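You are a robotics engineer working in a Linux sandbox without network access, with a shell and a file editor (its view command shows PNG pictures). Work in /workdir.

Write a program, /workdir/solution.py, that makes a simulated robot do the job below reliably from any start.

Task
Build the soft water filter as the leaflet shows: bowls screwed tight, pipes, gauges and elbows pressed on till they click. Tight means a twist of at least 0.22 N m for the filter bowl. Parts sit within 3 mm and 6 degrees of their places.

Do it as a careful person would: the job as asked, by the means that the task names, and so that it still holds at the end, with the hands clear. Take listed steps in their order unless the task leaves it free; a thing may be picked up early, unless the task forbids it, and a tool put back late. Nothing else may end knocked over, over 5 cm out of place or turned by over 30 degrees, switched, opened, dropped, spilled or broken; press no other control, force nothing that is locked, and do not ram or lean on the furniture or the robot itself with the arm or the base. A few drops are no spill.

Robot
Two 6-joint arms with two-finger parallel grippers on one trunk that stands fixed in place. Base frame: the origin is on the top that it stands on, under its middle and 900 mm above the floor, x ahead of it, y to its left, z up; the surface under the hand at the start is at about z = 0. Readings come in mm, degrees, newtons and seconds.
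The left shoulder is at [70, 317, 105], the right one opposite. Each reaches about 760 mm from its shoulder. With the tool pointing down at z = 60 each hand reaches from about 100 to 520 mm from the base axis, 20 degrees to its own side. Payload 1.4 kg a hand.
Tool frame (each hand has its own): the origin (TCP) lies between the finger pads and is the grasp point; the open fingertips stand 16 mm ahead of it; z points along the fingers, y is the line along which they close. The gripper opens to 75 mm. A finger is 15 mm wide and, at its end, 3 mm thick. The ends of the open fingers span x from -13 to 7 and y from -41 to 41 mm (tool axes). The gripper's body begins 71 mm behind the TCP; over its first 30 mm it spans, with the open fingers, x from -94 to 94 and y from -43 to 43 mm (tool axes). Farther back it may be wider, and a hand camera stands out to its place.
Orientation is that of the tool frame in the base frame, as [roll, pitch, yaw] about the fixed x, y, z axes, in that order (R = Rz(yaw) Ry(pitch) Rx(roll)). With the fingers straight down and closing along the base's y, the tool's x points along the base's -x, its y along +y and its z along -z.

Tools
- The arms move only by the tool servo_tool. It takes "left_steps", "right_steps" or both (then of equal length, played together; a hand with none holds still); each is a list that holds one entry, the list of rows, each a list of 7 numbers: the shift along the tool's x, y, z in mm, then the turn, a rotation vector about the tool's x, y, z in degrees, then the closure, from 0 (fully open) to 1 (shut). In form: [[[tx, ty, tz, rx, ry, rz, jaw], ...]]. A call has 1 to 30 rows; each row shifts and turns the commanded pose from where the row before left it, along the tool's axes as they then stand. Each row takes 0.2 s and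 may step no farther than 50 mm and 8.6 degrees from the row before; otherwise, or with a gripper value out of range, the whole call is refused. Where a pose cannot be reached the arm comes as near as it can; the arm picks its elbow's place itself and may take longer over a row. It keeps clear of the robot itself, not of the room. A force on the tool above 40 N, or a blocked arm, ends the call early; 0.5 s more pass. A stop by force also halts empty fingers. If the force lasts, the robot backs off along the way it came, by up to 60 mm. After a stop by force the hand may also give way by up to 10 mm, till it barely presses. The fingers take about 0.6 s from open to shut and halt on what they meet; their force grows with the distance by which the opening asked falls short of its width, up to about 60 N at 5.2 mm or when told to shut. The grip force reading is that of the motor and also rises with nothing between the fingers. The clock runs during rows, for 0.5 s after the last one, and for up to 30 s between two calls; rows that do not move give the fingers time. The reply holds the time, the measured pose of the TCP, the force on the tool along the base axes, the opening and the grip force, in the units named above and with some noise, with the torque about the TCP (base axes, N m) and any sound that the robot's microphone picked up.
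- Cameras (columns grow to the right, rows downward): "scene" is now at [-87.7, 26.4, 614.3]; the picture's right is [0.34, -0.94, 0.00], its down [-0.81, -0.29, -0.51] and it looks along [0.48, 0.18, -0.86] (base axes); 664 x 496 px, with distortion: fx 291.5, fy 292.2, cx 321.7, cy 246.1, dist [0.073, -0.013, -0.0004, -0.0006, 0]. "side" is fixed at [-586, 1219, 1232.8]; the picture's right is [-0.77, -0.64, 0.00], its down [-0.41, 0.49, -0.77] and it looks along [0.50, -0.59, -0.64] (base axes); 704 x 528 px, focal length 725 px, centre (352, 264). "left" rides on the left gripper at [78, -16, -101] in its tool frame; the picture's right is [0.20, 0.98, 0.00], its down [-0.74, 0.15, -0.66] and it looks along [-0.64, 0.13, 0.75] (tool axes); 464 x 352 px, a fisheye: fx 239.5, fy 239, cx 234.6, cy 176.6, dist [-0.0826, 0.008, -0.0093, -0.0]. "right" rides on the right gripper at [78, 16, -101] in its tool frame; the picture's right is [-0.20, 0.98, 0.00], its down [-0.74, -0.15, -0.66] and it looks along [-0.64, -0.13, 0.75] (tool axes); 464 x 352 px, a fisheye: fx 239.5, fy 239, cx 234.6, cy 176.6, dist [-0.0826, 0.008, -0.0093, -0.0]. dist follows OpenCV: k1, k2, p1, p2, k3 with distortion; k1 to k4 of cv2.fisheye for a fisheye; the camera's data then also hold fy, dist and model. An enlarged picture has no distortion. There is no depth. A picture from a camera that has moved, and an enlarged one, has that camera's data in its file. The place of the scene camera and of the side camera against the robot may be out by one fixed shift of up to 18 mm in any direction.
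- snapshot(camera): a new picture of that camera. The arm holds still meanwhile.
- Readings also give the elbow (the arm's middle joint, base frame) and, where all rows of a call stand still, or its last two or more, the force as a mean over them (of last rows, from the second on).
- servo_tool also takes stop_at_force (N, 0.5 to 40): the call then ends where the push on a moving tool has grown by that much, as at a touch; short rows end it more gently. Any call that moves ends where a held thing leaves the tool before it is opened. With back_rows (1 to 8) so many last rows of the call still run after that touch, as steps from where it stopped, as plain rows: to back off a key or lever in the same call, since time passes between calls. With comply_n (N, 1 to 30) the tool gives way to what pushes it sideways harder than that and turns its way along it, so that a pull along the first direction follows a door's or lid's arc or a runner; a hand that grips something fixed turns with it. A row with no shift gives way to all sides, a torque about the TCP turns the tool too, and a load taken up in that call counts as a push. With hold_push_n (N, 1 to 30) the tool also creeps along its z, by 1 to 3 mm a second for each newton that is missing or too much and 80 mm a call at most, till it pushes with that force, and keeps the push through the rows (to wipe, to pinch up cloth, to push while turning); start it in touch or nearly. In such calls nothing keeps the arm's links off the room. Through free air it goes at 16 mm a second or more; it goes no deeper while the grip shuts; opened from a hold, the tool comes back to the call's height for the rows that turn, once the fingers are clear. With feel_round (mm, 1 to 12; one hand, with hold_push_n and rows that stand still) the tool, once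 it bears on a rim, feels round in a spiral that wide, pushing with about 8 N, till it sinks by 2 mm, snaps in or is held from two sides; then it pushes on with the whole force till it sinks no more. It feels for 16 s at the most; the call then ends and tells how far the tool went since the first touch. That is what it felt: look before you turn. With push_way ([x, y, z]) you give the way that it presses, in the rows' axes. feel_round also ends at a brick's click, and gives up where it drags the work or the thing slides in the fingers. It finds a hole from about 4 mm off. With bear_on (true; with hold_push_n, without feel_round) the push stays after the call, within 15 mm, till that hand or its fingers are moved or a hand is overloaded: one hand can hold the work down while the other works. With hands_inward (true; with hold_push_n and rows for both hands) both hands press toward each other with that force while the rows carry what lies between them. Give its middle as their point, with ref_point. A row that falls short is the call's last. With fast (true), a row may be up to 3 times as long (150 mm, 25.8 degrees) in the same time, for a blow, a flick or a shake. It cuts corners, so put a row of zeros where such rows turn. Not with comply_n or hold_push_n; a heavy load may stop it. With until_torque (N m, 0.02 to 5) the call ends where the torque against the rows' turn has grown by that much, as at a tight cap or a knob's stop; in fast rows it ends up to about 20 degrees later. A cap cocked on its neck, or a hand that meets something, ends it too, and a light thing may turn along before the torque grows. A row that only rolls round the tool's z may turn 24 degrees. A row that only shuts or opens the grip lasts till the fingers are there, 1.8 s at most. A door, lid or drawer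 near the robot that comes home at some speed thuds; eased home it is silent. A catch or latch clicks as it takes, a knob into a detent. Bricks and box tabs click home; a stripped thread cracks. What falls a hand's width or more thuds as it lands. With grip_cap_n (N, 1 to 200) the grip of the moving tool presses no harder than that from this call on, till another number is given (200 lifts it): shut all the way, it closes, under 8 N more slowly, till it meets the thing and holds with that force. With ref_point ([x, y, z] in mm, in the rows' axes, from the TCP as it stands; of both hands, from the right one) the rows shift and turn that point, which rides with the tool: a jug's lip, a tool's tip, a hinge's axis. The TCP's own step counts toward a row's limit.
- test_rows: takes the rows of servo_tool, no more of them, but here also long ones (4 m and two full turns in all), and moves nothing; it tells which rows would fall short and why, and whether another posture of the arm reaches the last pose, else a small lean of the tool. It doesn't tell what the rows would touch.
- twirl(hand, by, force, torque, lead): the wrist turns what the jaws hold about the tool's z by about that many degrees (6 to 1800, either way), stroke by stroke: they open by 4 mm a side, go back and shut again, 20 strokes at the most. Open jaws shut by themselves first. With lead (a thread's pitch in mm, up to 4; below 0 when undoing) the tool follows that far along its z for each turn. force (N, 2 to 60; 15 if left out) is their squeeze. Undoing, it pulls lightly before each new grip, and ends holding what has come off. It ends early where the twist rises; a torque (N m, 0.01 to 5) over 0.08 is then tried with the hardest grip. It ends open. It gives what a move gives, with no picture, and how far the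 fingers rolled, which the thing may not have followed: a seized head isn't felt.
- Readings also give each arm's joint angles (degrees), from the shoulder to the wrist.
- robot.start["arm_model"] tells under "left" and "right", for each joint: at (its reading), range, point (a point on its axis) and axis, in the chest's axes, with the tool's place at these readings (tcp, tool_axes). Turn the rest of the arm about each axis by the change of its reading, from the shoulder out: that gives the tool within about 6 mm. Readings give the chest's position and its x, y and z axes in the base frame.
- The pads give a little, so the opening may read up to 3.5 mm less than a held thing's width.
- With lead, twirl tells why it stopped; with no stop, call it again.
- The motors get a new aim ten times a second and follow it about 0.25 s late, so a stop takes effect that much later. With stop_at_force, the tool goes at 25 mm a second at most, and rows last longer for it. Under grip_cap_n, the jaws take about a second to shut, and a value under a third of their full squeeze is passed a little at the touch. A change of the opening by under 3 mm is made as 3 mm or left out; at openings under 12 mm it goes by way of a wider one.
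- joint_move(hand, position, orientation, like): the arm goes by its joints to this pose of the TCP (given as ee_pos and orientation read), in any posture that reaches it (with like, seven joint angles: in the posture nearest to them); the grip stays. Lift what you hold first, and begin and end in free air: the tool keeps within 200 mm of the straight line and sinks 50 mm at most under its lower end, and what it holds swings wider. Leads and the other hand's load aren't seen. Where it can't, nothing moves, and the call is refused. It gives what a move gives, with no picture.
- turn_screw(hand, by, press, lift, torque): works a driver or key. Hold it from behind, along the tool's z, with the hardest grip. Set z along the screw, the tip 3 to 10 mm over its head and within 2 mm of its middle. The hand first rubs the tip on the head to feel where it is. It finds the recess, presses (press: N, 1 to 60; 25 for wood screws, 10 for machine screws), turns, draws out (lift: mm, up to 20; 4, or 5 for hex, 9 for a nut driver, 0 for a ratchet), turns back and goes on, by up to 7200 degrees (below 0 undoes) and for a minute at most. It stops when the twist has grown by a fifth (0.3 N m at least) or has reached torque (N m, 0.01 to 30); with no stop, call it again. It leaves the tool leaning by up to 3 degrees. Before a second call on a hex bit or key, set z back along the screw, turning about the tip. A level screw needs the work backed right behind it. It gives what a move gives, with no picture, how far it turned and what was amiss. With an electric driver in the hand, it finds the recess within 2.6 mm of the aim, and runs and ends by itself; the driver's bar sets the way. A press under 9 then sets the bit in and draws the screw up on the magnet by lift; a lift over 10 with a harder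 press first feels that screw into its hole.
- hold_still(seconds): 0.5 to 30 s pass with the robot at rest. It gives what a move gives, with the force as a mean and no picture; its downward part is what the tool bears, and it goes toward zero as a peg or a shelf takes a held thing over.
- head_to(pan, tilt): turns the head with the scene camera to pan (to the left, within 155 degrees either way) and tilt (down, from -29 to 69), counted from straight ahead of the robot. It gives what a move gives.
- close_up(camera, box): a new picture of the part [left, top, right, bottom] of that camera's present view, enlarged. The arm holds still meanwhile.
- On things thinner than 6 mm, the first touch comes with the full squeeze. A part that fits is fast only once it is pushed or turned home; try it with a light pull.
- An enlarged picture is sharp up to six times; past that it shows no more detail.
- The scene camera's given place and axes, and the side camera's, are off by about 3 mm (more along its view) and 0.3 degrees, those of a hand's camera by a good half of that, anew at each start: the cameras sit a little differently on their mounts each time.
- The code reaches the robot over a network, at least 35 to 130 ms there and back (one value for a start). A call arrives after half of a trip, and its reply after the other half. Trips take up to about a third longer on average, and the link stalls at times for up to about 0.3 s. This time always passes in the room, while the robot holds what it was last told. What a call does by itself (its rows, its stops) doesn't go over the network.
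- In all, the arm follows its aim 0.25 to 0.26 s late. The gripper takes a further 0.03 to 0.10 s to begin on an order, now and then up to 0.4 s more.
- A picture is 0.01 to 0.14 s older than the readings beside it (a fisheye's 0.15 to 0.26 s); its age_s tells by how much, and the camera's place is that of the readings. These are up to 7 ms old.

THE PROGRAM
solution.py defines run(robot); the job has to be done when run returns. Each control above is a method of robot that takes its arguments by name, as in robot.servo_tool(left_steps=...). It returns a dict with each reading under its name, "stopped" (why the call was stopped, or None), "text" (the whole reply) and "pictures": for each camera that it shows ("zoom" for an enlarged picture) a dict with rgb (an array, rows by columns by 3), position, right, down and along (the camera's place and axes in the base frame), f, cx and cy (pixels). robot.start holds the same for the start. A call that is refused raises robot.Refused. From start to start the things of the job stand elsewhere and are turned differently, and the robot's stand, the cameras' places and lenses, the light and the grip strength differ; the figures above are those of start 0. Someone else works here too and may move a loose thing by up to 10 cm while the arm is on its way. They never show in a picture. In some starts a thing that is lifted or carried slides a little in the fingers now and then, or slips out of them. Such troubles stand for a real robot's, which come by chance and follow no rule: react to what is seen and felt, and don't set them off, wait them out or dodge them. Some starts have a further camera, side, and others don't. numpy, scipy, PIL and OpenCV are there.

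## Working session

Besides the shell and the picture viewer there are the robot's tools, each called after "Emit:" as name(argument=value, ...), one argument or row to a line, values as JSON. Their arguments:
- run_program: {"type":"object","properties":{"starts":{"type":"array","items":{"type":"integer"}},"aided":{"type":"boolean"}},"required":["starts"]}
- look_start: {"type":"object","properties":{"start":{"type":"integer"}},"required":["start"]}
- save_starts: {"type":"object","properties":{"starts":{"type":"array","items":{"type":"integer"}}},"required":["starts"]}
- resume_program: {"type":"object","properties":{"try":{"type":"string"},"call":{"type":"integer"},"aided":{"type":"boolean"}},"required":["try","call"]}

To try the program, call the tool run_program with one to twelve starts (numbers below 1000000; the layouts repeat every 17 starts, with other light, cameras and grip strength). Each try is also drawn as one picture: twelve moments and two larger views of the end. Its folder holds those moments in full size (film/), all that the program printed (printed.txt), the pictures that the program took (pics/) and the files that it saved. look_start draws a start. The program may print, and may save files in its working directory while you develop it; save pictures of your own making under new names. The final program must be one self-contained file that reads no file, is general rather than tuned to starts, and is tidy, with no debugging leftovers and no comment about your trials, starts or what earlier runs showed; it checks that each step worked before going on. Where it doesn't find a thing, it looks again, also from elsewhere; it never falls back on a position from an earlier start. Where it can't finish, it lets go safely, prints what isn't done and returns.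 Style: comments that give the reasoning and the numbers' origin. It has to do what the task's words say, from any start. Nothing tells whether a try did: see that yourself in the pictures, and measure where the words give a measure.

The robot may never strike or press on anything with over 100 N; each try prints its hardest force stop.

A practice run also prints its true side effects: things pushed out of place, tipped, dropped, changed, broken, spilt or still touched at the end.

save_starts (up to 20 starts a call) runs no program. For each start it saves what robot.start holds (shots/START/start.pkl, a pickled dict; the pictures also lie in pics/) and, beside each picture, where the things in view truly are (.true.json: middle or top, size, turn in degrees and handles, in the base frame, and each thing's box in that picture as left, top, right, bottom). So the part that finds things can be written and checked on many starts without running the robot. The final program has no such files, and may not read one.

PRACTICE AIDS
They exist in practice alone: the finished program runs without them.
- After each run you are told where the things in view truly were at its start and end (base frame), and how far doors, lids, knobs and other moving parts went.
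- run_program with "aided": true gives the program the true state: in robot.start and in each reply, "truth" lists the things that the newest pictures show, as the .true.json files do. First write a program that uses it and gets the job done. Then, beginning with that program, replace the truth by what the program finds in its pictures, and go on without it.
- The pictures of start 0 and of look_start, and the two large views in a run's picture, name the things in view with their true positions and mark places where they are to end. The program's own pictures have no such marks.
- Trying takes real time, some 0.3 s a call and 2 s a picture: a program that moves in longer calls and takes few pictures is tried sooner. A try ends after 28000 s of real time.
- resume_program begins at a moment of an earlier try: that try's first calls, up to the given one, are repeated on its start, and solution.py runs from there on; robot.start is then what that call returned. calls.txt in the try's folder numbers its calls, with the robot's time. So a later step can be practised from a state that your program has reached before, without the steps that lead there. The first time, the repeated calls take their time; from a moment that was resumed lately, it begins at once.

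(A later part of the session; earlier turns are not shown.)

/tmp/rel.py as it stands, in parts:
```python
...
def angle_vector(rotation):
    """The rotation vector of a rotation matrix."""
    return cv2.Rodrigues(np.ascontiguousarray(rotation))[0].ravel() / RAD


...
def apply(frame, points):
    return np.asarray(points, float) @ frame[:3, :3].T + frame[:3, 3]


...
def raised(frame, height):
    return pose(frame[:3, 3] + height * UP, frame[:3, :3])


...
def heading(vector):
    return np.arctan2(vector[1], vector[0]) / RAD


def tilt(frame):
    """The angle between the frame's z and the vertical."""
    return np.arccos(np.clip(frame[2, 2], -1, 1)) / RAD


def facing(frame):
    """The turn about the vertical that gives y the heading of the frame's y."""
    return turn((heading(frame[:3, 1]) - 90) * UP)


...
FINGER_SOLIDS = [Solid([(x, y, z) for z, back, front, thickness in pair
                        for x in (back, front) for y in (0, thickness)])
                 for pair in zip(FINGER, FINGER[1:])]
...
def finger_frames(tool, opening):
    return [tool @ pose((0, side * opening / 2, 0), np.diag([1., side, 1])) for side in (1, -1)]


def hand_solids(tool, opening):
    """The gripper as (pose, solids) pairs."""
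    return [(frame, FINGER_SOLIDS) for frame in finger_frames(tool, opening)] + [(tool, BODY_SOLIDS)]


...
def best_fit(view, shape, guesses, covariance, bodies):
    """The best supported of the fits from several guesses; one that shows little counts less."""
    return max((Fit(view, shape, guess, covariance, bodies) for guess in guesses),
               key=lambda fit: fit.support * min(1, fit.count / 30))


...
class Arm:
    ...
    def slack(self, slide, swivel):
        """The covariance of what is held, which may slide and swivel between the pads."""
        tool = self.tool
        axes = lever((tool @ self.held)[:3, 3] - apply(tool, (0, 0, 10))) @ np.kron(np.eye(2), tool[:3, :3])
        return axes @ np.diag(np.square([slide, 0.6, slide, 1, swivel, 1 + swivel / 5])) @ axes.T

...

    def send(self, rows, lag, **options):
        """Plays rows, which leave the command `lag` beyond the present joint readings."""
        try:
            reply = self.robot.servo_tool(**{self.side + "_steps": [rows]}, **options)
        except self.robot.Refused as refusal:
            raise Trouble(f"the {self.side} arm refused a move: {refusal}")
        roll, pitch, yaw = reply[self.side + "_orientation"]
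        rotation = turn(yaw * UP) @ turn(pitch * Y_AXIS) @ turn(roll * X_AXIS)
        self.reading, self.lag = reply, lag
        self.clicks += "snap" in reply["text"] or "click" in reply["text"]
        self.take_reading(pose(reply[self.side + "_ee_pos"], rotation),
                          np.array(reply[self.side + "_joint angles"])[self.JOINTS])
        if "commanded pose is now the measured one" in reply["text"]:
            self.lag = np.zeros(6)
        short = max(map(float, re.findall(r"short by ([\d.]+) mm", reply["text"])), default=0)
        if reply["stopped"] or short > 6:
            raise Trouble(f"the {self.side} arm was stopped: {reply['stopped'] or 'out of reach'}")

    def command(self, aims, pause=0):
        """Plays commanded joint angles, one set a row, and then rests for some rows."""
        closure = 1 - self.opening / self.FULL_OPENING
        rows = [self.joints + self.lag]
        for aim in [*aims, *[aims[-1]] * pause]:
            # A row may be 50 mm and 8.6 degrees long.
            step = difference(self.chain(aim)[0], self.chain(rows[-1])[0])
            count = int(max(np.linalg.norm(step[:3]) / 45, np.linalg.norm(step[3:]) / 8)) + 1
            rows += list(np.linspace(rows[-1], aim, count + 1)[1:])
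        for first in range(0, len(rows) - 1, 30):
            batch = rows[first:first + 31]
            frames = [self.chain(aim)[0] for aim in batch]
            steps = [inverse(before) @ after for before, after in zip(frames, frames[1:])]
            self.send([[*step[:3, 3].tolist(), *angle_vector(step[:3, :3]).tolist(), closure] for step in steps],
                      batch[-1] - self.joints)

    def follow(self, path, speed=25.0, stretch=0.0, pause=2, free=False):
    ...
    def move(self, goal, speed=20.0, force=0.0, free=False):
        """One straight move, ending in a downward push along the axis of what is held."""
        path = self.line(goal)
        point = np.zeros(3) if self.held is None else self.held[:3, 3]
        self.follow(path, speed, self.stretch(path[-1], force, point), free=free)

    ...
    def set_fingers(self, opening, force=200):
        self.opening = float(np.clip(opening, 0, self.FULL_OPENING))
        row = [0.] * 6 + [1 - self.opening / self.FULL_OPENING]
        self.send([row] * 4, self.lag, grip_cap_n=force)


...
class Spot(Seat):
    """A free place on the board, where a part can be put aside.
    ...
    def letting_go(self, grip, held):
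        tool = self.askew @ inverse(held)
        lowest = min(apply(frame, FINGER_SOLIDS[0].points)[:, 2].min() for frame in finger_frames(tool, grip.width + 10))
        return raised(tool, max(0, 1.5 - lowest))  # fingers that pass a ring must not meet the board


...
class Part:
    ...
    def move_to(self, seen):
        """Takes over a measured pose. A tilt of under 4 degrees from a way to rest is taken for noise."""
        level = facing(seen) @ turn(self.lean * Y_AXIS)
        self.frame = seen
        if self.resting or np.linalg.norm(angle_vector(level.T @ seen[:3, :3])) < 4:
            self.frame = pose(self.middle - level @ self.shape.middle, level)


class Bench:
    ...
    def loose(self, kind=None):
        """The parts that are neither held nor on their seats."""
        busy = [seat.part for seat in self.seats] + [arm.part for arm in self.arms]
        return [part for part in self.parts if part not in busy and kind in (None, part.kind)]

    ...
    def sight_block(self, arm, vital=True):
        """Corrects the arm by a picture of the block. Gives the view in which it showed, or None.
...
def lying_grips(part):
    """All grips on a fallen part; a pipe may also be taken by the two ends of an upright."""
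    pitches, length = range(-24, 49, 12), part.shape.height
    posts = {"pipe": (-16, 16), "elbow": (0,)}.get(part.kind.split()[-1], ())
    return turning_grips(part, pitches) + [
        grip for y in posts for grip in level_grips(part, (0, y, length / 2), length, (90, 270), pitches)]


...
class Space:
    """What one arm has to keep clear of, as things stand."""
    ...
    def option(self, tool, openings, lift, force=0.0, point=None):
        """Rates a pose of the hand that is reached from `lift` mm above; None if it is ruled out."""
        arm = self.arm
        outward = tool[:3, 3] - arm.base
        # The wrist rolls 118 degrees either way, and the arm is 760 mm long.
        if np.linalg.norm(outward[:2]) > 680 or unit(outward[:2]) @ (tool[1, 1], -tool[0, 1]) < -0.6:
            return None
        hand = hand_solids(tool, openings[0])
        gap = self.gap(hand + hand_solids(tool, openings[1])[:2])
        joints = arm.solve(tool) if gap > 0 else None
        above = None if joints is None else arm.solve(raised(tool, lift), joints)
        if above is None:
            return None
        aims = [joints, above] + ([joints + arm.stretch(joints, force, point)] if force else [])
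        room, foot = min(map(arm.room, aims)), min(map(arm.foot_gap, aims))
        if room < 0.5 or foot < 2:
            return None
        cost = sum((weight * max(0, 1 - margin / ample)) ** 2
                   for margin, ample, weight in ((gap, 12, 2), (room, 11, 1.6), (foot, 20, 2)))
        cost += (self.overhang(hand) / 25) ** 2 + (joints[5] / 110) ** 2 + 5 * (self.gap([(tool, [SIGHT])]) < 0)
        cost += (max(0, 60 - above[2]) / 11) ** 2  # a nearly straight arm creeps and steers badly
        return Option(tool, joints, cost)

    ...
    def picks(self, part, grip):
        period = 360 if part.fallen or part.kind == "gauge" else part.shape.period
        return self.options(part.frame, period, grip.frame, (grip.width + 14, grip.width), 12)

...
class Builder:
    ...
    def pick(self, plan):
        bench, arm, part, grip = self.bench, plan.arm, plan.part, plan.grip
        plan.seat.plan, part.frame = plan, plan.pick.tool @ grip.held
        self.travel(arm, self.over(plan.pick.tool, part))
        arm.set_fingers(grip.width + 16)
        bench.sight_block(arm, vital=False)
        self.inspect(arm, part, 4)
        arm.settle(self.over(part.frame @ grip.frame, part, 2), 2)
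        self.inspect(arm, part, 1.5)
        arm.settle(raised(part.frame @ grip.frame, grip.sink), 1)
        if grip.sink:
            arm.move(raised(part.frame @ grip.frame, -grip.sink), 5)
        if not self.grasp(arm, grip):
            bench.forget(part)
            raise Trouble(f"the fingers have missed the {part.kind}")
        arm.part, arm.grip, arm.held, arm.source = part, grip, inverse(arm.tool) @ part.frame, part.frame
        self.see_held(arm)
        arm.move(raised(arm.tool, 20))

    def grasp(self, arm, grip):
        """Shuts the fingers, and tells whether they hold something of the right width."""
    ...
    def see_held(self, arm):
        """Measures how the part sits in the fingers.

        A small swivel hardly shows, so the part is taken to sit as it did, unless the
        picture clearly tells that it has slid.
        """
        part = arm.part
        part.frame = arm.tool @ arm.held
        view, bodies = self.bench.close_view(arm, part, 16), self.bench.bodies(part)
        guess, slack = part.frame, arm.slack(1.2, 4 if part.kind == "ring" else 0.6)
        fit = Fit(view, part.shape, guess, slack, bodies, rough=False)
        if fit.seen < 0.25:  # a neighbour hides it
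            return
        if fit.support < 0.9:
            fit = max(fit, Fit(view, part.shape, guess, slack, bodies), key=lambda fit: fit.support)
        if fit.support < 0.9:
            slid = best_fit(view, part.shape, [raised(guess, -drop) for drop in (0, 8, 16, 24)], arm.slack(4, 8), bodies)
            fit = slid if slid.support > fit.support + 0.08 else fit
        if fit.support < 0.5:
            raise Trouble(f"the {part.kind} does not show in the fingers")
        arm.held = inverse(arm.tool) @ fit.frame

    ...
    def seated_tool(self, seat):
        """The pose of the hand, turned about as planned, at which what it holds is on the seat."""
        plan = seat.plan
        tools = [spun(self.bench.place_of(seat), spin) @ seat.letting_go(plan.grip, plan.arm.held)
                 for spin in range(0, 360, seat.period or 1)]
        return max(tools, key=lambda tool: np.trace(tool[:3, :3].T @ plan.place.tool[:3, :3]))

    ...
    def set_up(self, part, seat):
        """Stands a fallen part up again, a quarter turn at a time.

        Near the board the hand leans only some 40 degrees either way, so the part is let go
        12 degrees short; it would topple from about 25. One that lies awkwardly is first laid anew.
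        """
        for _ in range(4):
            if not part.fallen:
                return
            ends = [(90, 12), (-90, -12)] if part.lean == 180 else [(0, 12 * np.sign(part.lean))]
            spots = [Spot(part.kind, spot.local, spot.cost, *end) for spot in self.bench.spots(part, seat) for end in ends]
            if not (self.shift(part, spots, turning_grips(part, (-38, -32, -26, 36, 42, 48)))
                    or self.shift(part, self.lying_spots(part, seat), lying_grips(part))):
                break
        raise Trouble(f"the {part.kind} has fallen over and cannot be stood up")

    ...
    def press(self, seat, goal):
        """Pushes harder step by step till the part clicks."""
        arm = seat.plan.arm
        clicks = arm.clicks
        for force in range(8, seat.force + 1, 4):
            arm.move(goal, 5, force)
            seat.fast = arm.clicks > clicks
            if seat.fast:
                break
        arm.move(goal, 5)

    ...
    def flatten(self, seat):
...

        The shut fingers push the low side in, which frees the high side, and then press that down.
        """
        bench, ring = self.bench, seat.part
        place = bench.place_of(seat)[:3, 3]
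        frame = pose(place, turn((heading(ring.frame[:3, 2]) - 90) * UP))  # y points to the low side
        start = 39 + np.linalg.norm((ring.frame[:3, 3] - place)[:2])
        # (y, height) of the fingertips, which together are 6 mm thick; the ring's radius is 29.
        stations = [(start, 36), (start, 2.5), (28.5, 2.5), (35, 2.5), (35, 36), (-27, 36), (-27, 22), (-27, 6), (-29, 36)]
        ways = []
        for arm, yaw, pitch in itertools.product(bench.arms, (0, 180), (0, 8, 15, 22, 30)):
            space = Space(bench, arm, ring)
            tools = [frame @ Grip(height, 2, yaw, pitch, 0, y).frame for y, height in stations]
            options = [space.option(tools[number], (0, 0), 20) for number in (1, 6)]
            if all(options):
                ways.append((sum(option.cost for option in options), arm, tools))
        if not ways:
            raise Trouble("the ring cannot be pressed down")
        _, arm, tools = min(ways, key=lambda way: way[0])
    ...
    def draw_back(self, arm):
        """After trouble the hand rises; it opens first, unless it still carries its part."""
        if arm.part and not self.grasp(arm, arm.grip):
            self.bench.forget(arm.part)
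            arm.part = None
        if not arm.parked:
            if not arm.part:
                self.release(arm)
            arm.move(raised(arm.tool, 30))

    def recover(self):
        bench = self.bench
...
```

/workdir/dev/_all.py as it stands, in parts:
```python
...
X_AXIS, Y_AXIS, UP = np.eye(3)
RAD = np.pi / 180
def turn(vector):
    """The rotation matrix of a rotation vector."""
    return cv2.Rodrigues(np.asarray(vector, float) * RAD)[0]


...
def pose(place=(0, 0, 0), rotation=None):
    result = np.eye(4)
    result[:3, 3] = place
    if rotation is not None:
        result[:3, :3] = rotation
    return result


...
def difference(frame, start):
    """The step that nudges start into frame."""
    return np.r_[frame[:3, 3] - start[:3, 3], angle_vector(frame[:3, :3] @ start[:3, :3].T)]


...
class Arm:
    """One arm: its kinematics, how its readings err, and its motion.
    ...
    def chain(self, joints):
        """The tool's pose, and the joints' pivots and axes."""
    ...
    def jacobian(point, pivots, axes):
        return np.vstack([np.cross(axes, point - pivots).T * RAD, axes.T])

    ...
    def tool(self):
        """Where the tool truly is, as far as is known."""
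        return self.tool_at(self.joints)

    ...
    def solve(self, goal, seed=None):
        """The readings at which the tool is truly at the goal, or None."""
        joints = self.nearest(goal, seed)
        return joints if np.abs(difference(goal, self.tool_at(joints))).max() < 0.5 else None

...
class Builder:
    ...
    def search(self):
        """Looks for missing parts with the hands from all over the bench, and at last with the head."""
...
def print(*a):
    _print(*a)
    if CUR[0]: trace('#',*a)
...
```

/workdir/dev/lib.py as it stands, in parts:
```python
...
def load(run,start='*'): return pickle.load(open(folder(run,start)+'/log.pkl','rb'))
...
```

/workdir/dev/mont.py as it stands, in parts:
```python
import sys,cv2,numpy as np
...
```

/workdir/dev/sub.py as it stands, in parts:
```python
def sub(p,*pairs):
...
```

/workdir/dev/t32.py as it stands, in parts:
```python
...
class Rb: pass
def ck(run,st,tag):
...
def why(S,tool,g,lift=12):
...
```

```bash
cd /workdir/dev; cat > t48.py <<'EOF'
from lib import *
def rp(r,s):
    a,b,c=r[s+'_orientation']; return pose(r[s+'_ee_pos'],turn(c*UP)@turn(b*Y_AXIS)@turn(a*X_AXIS))
def ana(run,st,side,a,b):
    L=load(run,st); last=None; lt=0
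    for i,(n,k,r,_) in enumerate(L):
        if side+'_ee_pos' not in r: continue
        if a<=i<=b and side+'_steps' in k:
            rows=k[side+'_steps'][0]; C=rp(last,side); Cs=[]
            for w in rows: C=C@pose(w[:3],turn(w[3:6])); Cs.append(C)
            m=re.search(r'row (\d+): (.*?); short by ([\d.]+)',r['text']); now=rp(r,side)
            d=[np.linalg.norm((c-now)[:3,3]) for c in Cs]
            print(i,len(rows),'dt%.1f'%(r['clock']-last['clock']),(m[1],m[2][:22],m[3]) if m else '-','end-miss',(Cs[-1]-now)[:3,3],'nearest row',np.argmin(d)+1,'%.1f'%min(d), 'row k miss',(Cs[int(m[1])-1]-now)[:3,3] if m else '')
        last=r
ana(36,1,'right',717,760)
print(load(36,1)[718][2]['text'][:600])
EOF
python3 t48.py
```

```text
717 30 dt17.8 - end-miss [2.7 3.1 2.4] nearest row 30 4.7 row k miss 
718 30 dt4.0 ('17', 'the arm would meet the', '17.0') end-miss [ -22.   111.5 -220.4] nearest row 16 11.5 row k miss [-4.7 16.6 -4.2]
719 4 dt1.4 - end-miss [ 0.4 -0.2  0.3] nearest row 1 0.5 row k miss 
720 16 dt1.7 ('5', "the arm can't take tha", '10.0') end-miss [   6.2 -135.8  137.1] nearest row 5 8.0 row k miss [ 7.  -3.5  1.6]
721 4 dt1.5 - end-miss [-0.1  0.   0. ] nearest row 1 0.1 row k miss 
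722 7 dt2.0 - end-miss [ -4.8 -12.2  15.1] nearest row 3 9.0 row k miss 
723 30 dt15.2 ('20', 'the arm would meet the', '6.0') end-miss [   1.2   36.1 -274.4] nearest row 19 10.7 row k miss [ -2.1  10.2 -32.7]
724 13 dt0.8 ('1', 'the arm would meet the', '19.0') end-miss [ -0.2  78.7 -77.2] nearest row 1 19.5 row k miss [  0.1  14.5 -13.1]
725 4 dt1.4 - end-miss [0.  0.  0.1] nearest row 1 0.1 row k miss 
726 20 dt4.7 - end-miss [  2.3 -17.5  -2.8] nearest row 16 6.0 row k miss 
727 30 dt13.1 ('21', 'the arm would meet the', '9.0') end-miss [-57.4 120.8 -32.6] nearest row 20 4.8 row k miss [-10.3   8.3  -1.9]
728 4 dt1.4 - end-miss [0.  0.1 0. ] nearest row 1 0.1 row k miss 
729 30 dt3.2 ('13', 'joint 1 at its end (1 ', '18.0') end-miss [ 169.3 -290.1 -119. ] nearest row 12 2.4 row k miss [  8.4 -18.7  -2.7]
730 4 dt1.4 - end-miss [0.1 0.  0.1] nearest row 1 0.1 row k miss 
731 26 dt1.1 ('2', 'joint 1 at its end (1 ', '5.0') end-miss [  83.3 -181.6  -39.3] nearest row 1 2.9 row k miss [-0.9 -5.2  1.1]
732 30 dt13.5 ('29', 'the arm would meet the', '28.0') end-miss [  4.6  16.7 -19.2] nearest row 28 3.4 row k miss [  5.4  26.2 -16.8]
733 4 dt1.4 - end-miss [-0.1  0.  -0.1] nearest row 1 0.1 row k miss 
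734 18 dt4.2 - end-miss [ -0.1 -11.6   2.5] nearest row 7 1.9 row k miss 
735 30 dt6.9 ('27', "the arm can't take tha", '12.0') end-miss [  6.2 -42.5  -8.3] nearest row 27 7.7 row k miss [ 2.1 -7.3 -1.2]
736 4 dt1.5 - end-miss [ 1.5  1.3 -0.7] nearest row 1 2.1 row k miss 
737 18 dt4.2 - end-miss [-0.1  1.  -1.1] nearest row 15 1.2 row k miss 
738 30 dt7.5 - end-miss [-0.1 -3.6  0.2] nearest row 30 3.6 row k miss 
739 30 dt1.2 ('2', 'joint 5 at its end (1 ', '21.0') end-miss [  71.6  -15.2 -366.4] nearest row 1 2.8 row k miss [ 12.2 -19.5  -5.7]
740 4 dt1.4 - end-miss [0.  0.1 0. ] nearest row 1 0.1 row k miss 
741 30 dt6.3 ('28', 'joint 2 at its end (1 ', '10.0') end-miss [-33.2  22.9 -15. ] nearest row 27 2.3 row k miss [-12.4   5.8  -4. ]
742 30 dt7.5 ('5', 'joint 2 at its end (1 ', '4.0') end-miss [-33.5  -6.4 -40.3] nearest row 1 1.7 row k miss [-2.6  1.4 -2.4]
743 30 dt1.0 ('2', 'joint 2 at its end (1 ', '5.0') end-miss [ 20.8 151.  -29.8] nearest row 1 2.9 row k miss [-3.2 -4.6 -2.9]
744 30 dt6.7 - end-miss [10.7  1.8 -1.2] nearest row 30 11.0 row k miss 
745 30 dt4.6 ('20', 'joint 4 at its end (1 ', '14.0') end-miss [118.6  -6.7 -20. ] nearest row 19 9.7 row k miss [12.2 -5.8  4.3]
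746 4 dt1.4 - end-miss [ 0.   0.1 -0.1] nearest row 1 0.1 row k miss 
747 30 dt6.7 - end-miss [-7.4  4.2 -3.6] nearest row 30 9.2 row k miss 
748 30 dt2.0 ('7', 'joint 2 at its end (1 ', '15.0') end-miss [-55.8 140.  -19.6] nearest row 6 3.1 row k miss [-9.9  5.7 -7.1]
749 4 dt1.4 - end-miss [0. 0. 0.] nearest row 1 0.0 row k miss 
750 30 dt2.9 ('11', 'joint 2, 4 at its end ', '9.0') end-miss [ -72.4   -3.6 -240.4] nearest row 10 1.6 row k miss [-7.4  3.7 -6.5]
751 4 dt1.4 - end-miss [ 0.  -0.1  0. ] nearest row 1 0.1 row k miss 
752 21 dt0.9 ('1', 'joint 2, 4 at its end ', '4.0') end-miss [ -37.8 -139.1 -155.2] nearest row 1 4.5 row k miss [-2.1 -2.6 -3. ]
753 30 dt12.1 - end-miss [ 7.1  1.3 -0.3] nearest row 30 7.2 row k miss 
754 30 dt2.8 ('11', 'joint 2 at its end (1 ', '6.0') end-miss [103.6 -66.5 -86.4] nearest row 10 7.6 row k miss [-6.9  7.4 -2.3]
755 30 dt5.9 ('26', "the arm can't take tha", '12.0') end-miss [-47.6 -36.4 -49.8] nearest row 26 9.1 row k miss [-2.2 -3.  -8.3]
756 4 dt1.4 - end-miss [-0.4 -0.4  0.1] nearest row 1 0.6 row k miss 
757 30 dt2.5 ('9', 'joint 4 at its end (1 ', '8.0') end-miss [ -19.1 -194.1  -59.4] nearest row 8 5.7 row k miss [-8.5 -8.1  4.8]
758 4 dt1.4 - end-miss [0. 0. 0.] nearest row 1 0.0 row k miss 
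759 30 dt1.9 ('6', 'joint 4 at its end (1 ', '3.0') end-miss [-21.1 -47.   -0.9] nearest row 5 0.8 row k miss [-1.1 -0.5  0.9]
760 9 dt2.4 - end-miss [-2.4 -0.3 -2.2] nearest row 3 2.2 row k miss 
clock: 1654.2
left_ee_pos: [245.2, 432.1, 199.9]
left_orientation: [-178.3, 12.2, -140.2]
left_force: [-0.8, 0.0, -0.7]
left_wrist_torque: [0.0, 0.03, 0.01]
left_width: 13.0
left_grasp_force: 0.0
left_joint angles: [-36.9, -8.8, 0.0, 94.6, 82.0, 88.9, 2.8]
left_elbow: [44.0, 287.9, 366.0]
right_ee_pos: [131.4, 201.5, 413.7]
right_orientation: [-173.4, 74.7, -84.4]
right_force: [0.9, 1.3, 2.3]
right_wrist_torque: [-0.05, 0.01, -0.01]
right_width: 61.9
right_grasp_force: 0.1
right_joint angles: [79.3, 16.1, 0.0, 48.1, 41.2, 80.8, -4.3]
right_elbow: [76.9, -209.1, 358.9]
right hand out of reach, 
```

```bash
cd /workdir/dev; grep -h "out of reach, appr" ../runs/027*/trace.txt ../runs/03[0234]*/trace.txt | sed 's/.*as far as the arm can//' | cut -c1-120 | head -20; echo; grep -c "out of reach, appr" ../runs/027*/trace.txt ../runs/03[0234]*/trace.txt | grep -v ":0"; cat > t49.py <<'EOF'
from lib import *
import t32
def rp(r,s):
    a,b,c=r[s+'_orientation']; return pose(r[s+'_ee_pos'],turn(c*UP)@turn(b*Y_AXIS)@turn(a*X_AXIS))
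np.set_printoptions(precision=2)
for st in (65,70):
  L=load(34,st); R=t32.Rb(); R.start=L[0][2]; arm=Arm(R,'left'); C=arm.rest_tool; D=[]
  for i,(n,k,r,_) in enumerate(L):
    if 'left_steps' in k:
        for w in k['left_steps'][0]: C=C@pose(w[:3],turn(w[3:6]))
        q=np.array(r['left_joint angles'])[Arm.JOINTS]; tool,p,a=arm.chain(q); J=arm.jacobian(tool[:3,3],p,a)
        lag=np.linalg.solve(J,difference(C,rp(r,'left')))
        est=-(np.array(r['left_force'])*1e-3/RAD@J[:3]+np.array(r['left_wrist_torque'])@J[3:])/Arm.STIFFNESS
        D.append(np.r_[lag,est,r['left_force'][2],np.linalg.norm((J@(lag-est))[:3]),np.linalg.norm((J@lag)[:3])])
  D=np.array(D); big=D[:,12]>8
  print('free',D[~big,:6].std(0),(D[~big,:6]-D[~big,6:12]).std(0),D[~big,13].mean(),D[~big,14].mean())
  print('push',big.sum(),np.abs(D[big,:6]).mean(0),(D[big,:6]-D[big,6:12]).mean(0),(D[big,:6]-D[big,6:12]).std(0),D[big,13].mean(),D[big,14].mean())
EOF
python3 t49.py
```

```text
free [0.76 0.79 1.25 0.87 0.45 0.88] [0.77 0.84 1.16 1.97 0.7  0.84] 9.979753426486717 7.554467963965534
push 17 [1.77 1.31 4.77 4.56 2.67 2.04] [-1.77 -0.98  2.   -0.13 -0.5  -2.  ] [0.93 0.78 1.24 2.28 1.06 1.29] 12.984512531470287 49.10309230238446
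free [0.19 0.59 0.66 0.58 0.4  0.62] [0.22 0.61 0.52 1.82 0.59 0.52] 7.813804751098985 4.808171813929763
push 18 [0.41 1.49 2.01 4.05 2.53 0.43] [ 0.39 -0.58 -0.67  1.72 -0.16  0.36] [0.14 0.42 0.41 1.52 0.71 0.27] 8.344629009362354 35.597194321770274
```

```bash
cd /workdir/dev; cat > /tmp/ed.py <<'EOF'
from sub import sub
sub('d_arm.py',
'''    def send(self, rows, lag, **options):
        """Plays rows, which leave the command `lag` beyond the present joint readings."""
''','''    def send(self, rows, aims, **options):
        """Plays rows. aims: the commanded joint angles before the first of them and after each."""
''',
'''        self.reading, self.lag = reply, lag
''','''        # A row that falls short is the call's last.
        short = re.search(r"row (\\d+): .*short by ([\\d.]+) mm", reply["text"])
        last = int(short[1]) if short else len(rows)
        self.reading, self.lag = reply, aims[last - bool(short)] - self.joints
''',
'''        if "commanded pose is now the measured one" in reply["text"]:
            self.lag = np.zeros(6)
        short = max(map(float, re.findall(r"short by ([\\d.]+) mm", reply["text"])), default=0)
        if reply["stopped"] or short > 6:
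''','''        pushing = np.linalg.norm(reply[self.side + "_force"]) > 6  # friction alone reads less
        if "commanded pose is now the measured one" in reply["text"] or short and not pushing:
            self.lag = np.zeros(6)
        missed = short and float(short[2]) + np.linalg.norm([row[:3] for row in rows[last - 1:]][1:]) 
        if reply["stopped"] or short and float(short[2]) + np.abs(rows)[last:, :3].sum() > 6:
''',
'''        missed = short and float(short[2]) + np.linalg.norm([row[:3] for row in rows[last - 1:]][1:]) 
''','',
'''            self.send([[*step[:3, 3].tolist(), *angle_vector(step[:3, :3]).tolist(), closure] for step in steps],
                      batch[-1] - self.joints)
''','''            self.send([[*step[:3, 3].tolist(), *angle_vector(step[:3, :3]).tolist(), closure] for step in steps], batch)
''',
'''self.send([row] * 4, self.lag, grip_cap_n=force)''','''self.send([row] * 4, [self.joints + self.lag] * 5, grip_cap_n=force)''')
sub('e_bench.py',
'''        lowest = min(apply(frame, FINGER_SOLIDS[0].points)[:, 2].min() for frame in finger_frames(tool, grip.width + 10))
''','''        fingers = finger_frames(tool, grip.width + 10)
        lowest = min(apply(frame, FINGER_SOLIDS[0].points)[:, 2].min() for frame in fingers)
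''',
'''        level = facing(seen) @ turn(self.lean * Y_AXIS)
        self.frame = seen
''','''        self.frame = seen
        level = facing(seen) @ turn(self.lean * Y_AXIS)
''')
sub('f_plan.py',
'''        hand = hand_solids(tool, openings[0])
''','''        if min(np.linalg.norm((tool[:3, 3] - other.base)[:2]) for other in self.bench.arms) < 140:
            return None  # neither foot lets the fingers come nearer
        hand = hand_solids(tool, openings[0])
''')
sub('g_steps.py',
'''            slid = best_fit(view, part.shape, [raised(guess, -drop) for drop in (0, 8, 16, 24)], arm.slack(4, 8), bodies)
''','''            guesses = [raised(guess, -drop) for drop in (0, 8, 16, 24)]
            slid = best_fit(view, part.shape, guesses, arm.slack(4, 8), bodies)
''',
'''            ends = [(90, 12), (-90, -12)] if part.lean == 180 else [(0, 12 * np.sign(part.lean))]
            spots = [Spot(part.kind, spot.local, spot.cost, *end) for spot in self.bench.spots(part, seat) for end in ends]
''','''            end = 90 * (part.lean == 180), 12 * np.sign(part.lean)
            spots = [Spot(part.kind, spot.local, spot.cost, *end) for spot in self.bench.spots(part, seat)]
''',
'''        stations = [(start, 36), (start, 2.5), (28.5, 2.5), (35, 2.5), (35, 36), (-27, 36), (-27, 22), (-27, 6), (-29, 36)]
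''','''        stations = [(start, 36), (start, 2.5), (28.5, 2.5), (35, 2.5), (35, 36),
                    (-27, 36), (-27, 22), (-27, 6), (-29, 36)]
''',
'''        self.see_held(arm)
        self.bench.sight_block(arm)
        goal = self.seated_tool(spot)
''','''        self.see_held(arm)
        self.bench.sight_block(arm, vital=False)
        goal = self.seated_tool(spot)
''',
'''        for force in range(8, seat.force + 1, 4):
            arm.move(goal, 5, force)
''','''        for force in range(8, seat.force + 1, 4):
            try:
                arm.move(goal, 5, force)
            finally:  # it may click in a move that is cut short
                seat.fast = arm.clicks > clicks
''',
'''            seat.fast = arm.clicks > clicks
            if seat.fast:
''','''            if seat.fast:
''',
'''            arm.move(raised(arm.tool, 30))

    def recover''','''            if arm.tool[2, 3] < 180:  # higher up it is clear of all parts
                arm.move(raised(arm.tool, 30))

    def recover''')
EOF
PYTHONPATH=. python3 /tmp/ed.py; python3 release.py /tmp/rel.py; sed -n '/def send/,/def follow/p' src/d_arm.py; cat > t50.py <<'EOF'
from lib import *
from t32 import *
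for st,tag,kind in ((1,'failed first link pipe','link pipe'),(8,'failed carbon cartridge','carbon cartridge')):
    B=ck(36,st,tag); b=B.bench; part=[p for p in b.loose(kind) if p.fallen][0]; print(st,part.middle,part.lean,tilt(part.frame),heading(part.frame[:3,1]),b.block[:3,3])
    arm=b.arms[0]; S=Space(b,arm,part)
    for g in lying_grips(part):
        t=part.frame@g.frame; print('  w',g.width,'p',g.pitch,'yaw %.0f'%(heading(t[:3,1])-90),why(S,t,g),bool(S.picks(part,g)))
EOF
python3 t50.py | grep -v "noik" 
```

```text
2276 lines
    def send(self, rows, aims, **options):
        """Plays rows. aims: the commanded joint angles before the first of them and after each."""
        try:
            reply = self.robot.servo_tool(**{self.side + "_steps": [rows]}, **options)
        except self.robot.Refused as refusal:
            raise Trouble(f"the {self.side} arm refused a move: {refusal}")
        roll, pitch, yaw = reply[self.side + "_orientation"]
        rotation = turn(yaw * UP) @ turn(pitch * Y_AXIS) @ turn(roll * X_AXIS)
        # A row that falls short is the call's last.
        short = re.search(r"row (\d+): .*short by ([\d.]+) mm", reply["text"])
        last = int(short[1]) if short else len(rows)
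        self.reading, self.lag = reply, aims[last - bool(short)] - self.joints
        self.clicks += "snap" in reply["text"] or "click" in reply["text"]
        self.take_reading(pose(reply[self.side + "_ee_pos"], rotation),
                          np.array(reply[self.side + "_joint angles"])[self.JOINTS])
        pushing = np.linalg.norm(reply[self.side + "_force"]) > 6  # friction alone reads less
        if "commanded pose is now the measured one" in reply["text"] or short and not pushing:
            self.lag = np.zeros(6)
        if reply["stopped"] or short and float(short[2]) + np.abs(rows)[last:, :3].sum() > 6:
            raise Trouble(f"the {self.side} arm was stopped: {reply['stopped'] or 'out of reach'}")

    def command(self, aims, pause=0):
        """Plays commanded joint angles, one set a row, and then rests for some rows."""
        closure = 1 - self.opening / self.FULL_OPENING
        rows = [self.joints + self.lag]
        for aim in [*aims, *[aims[-1]] * pause]:
            # A row may be 50 mm and 8.6 degrees long.
            step = difference(self.chain(aim)[0], self.chain(rows[-1])[0])
            count = int(max(np.linalg.norm(step[:3]) / 45, np.linalg.norm(step[3:]) / 8)) + 1
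            rows += list(np.linspace(rows[-1], aim, count + 1)[1:])
        for first in range(0, len(rows) - 1, 30):
            batch = rows[first:first + 31]
            frames = [self.chain(aim)[0] for aim in batch]
            steps = [inverse(before) @ after for before, after in zip(frames, frames[1:])]
            self.send([[*step[:3, 3].tolist(), *angle_vector(step[:3, :3]).tolist(), closure] for step in steps], batch)

    def follow(self, path, speed=25.0, stretch=0.0, pause=2, free=False):
1 [307.1 363.2  13.5] 90 90.0 -165.44595495248433 [331.8 179.2  39.6]
  w 50 p -24 yaw -255 gap-3 room30 foot122.5/122.5 oh0 False
  w 50 p -12 yaw -255 gap-2 room33 foot121.9/121.9 oh0 False
  w 50 p 0 yaw -255 gap-9 room35 foot121.3/121.3 oh0 False
  w 50 p 12 yaw -255 gap-17 room27 foot120.6/120.5 oh0 False
  w 50 p 24 yaw -255 gap-16 room18 foot119.7/119.6 oh0 False
  w 50 p 36 yaw -255 gap-16 room7 foot118.5/118.5 oh0 False
  w 50 p -24 yaw -75 gap-30 room33 foot103.1/103.1 oh0 False
  w 50 p -12 yaw -75 gap-19 room35 foot109.3/109.2 oh0 False
  w 50 p 0 yaw -75 gap-12 room35 foot112.9/112.8 oh0 False
  w 50 p 12 yaw -75 gap-3 room29 foot113.7/113.6 oh0 False
  w 50 p 24 yaw -75 gap-2 room20 foot114.5/114.4 oh0 False
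  w 50 p 36 yaw -75 gap-4 room9 foot115.3/115.2 oh0 False
  w 32.0 p -24 yaw 15 gap-3 room7 foot89.5/85.4 oh31 False
  w 32.0 p -12 yaw 15 gap-4 room20 foot93.5/93.5 oh0 False
  w 32.0 p 0 yaw 15 gap-5 room33 foot66.6/77.0 oh0 False
  w 32.0 p 12 yaw 15 gap-5 room46 foot47.2/59.2 oh0 False
  w 32.0 p 24 yaw 15 gap-5 room37 foot24.7/36.8 oh0 False
  w 32.0 p 36 yaw 15 gap-5 room25 foot8.6/10.6 oh0 False
  w 32.0 p 48 yaw 15 gap-7 room13 foot-0.5/-0.5 oh0 False
  w 32.0 p -24 yaw 15 gap-9 room11 foot82.0/78.8 oh0 False
  w 32.0 p -12 yaw 15 gap-10 room23 foot79.5/81.5 oh0 False
  w 32.0 p 0 yaw 15 gap-11 room34 foot65.0/74.9 oh0 False
  w 32.0 p 12 yaw 15 gap-11 room42 foot47.3/59.1 oh0 False
  w 32.0 p 24 yaw 15 gap-12 room31 foot25.0/37.0 oh0 False
  w 32.0 p 36 yaw 15 gap-13 room20 foot-1.1/11.0 oh0 False
  w 32.0 p 48 yaw 15 gap-11 room8 foot-29.8/-17.7 oh0 False
8 [368.8 608.9  35. ] 90 90.0 -52.49200826587306 [308.8 194.5  46.8]
  w 37 p 0 yaw 38 gap-8 room12 foot122.4/113.7 oh94 False
  w 37 p 12 yaw 38 gap-9 room32 foot171.4/166.3 oh85 False
  w 37 p 24 yaw 38 gap-9 room51 foot169.2/169.1 oh73 False
  w 37 p 36 yaw 38 gap-7 room59 foot155.2/155.2 oh60 False
  w 37 p 48 yaw 38 gap-1 room44 foot146.9/146.9 oh47 False
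```

```bash
cd /workdir/dev; cat > /tmp/ed.py <<'EOF'
from sub import sub
sub('d_arm.py',
'''        # A row that falls short is the call's last.
''','''        # A row that falls short is the call's last, and the command stays near the row before it.
''',
'''        last = int(short[1]) if short else len(rows)
        self.reading, self.lag = reply, aims[last - bool(short)] - self.joints
''','''        played, shortfall = (int(short[1]) - 1, float(short[2])) if short else (len(rows), 0)
        self.reading, self.lag = reply, aims[played] - self.joints
''',
'''reply["stopped"] or short and float(short[2]) + np.abs(rows)[last:, :3].sum() > 6:''','''reply["stopped"] or shortfall + np.abs(rows)[played + 1:, :3].sum() > 6:''',
'''            self.send([[*step[:3, 3].tolist(), *angle_vector(step[:3, :3]).tolist(), closure] for step in steps], batch)
''','''            self.send([np.r_[step[:3, 3], angle_vector(step[:3, :3]), closure].tolist() for step in steps], batch)
''')
EOF
PYTHONPATH=. python3 /tmp/ed.py; python3 release.py /tmp/rel.py; ./b.sh e8.py
```

```text
2276 lines
```

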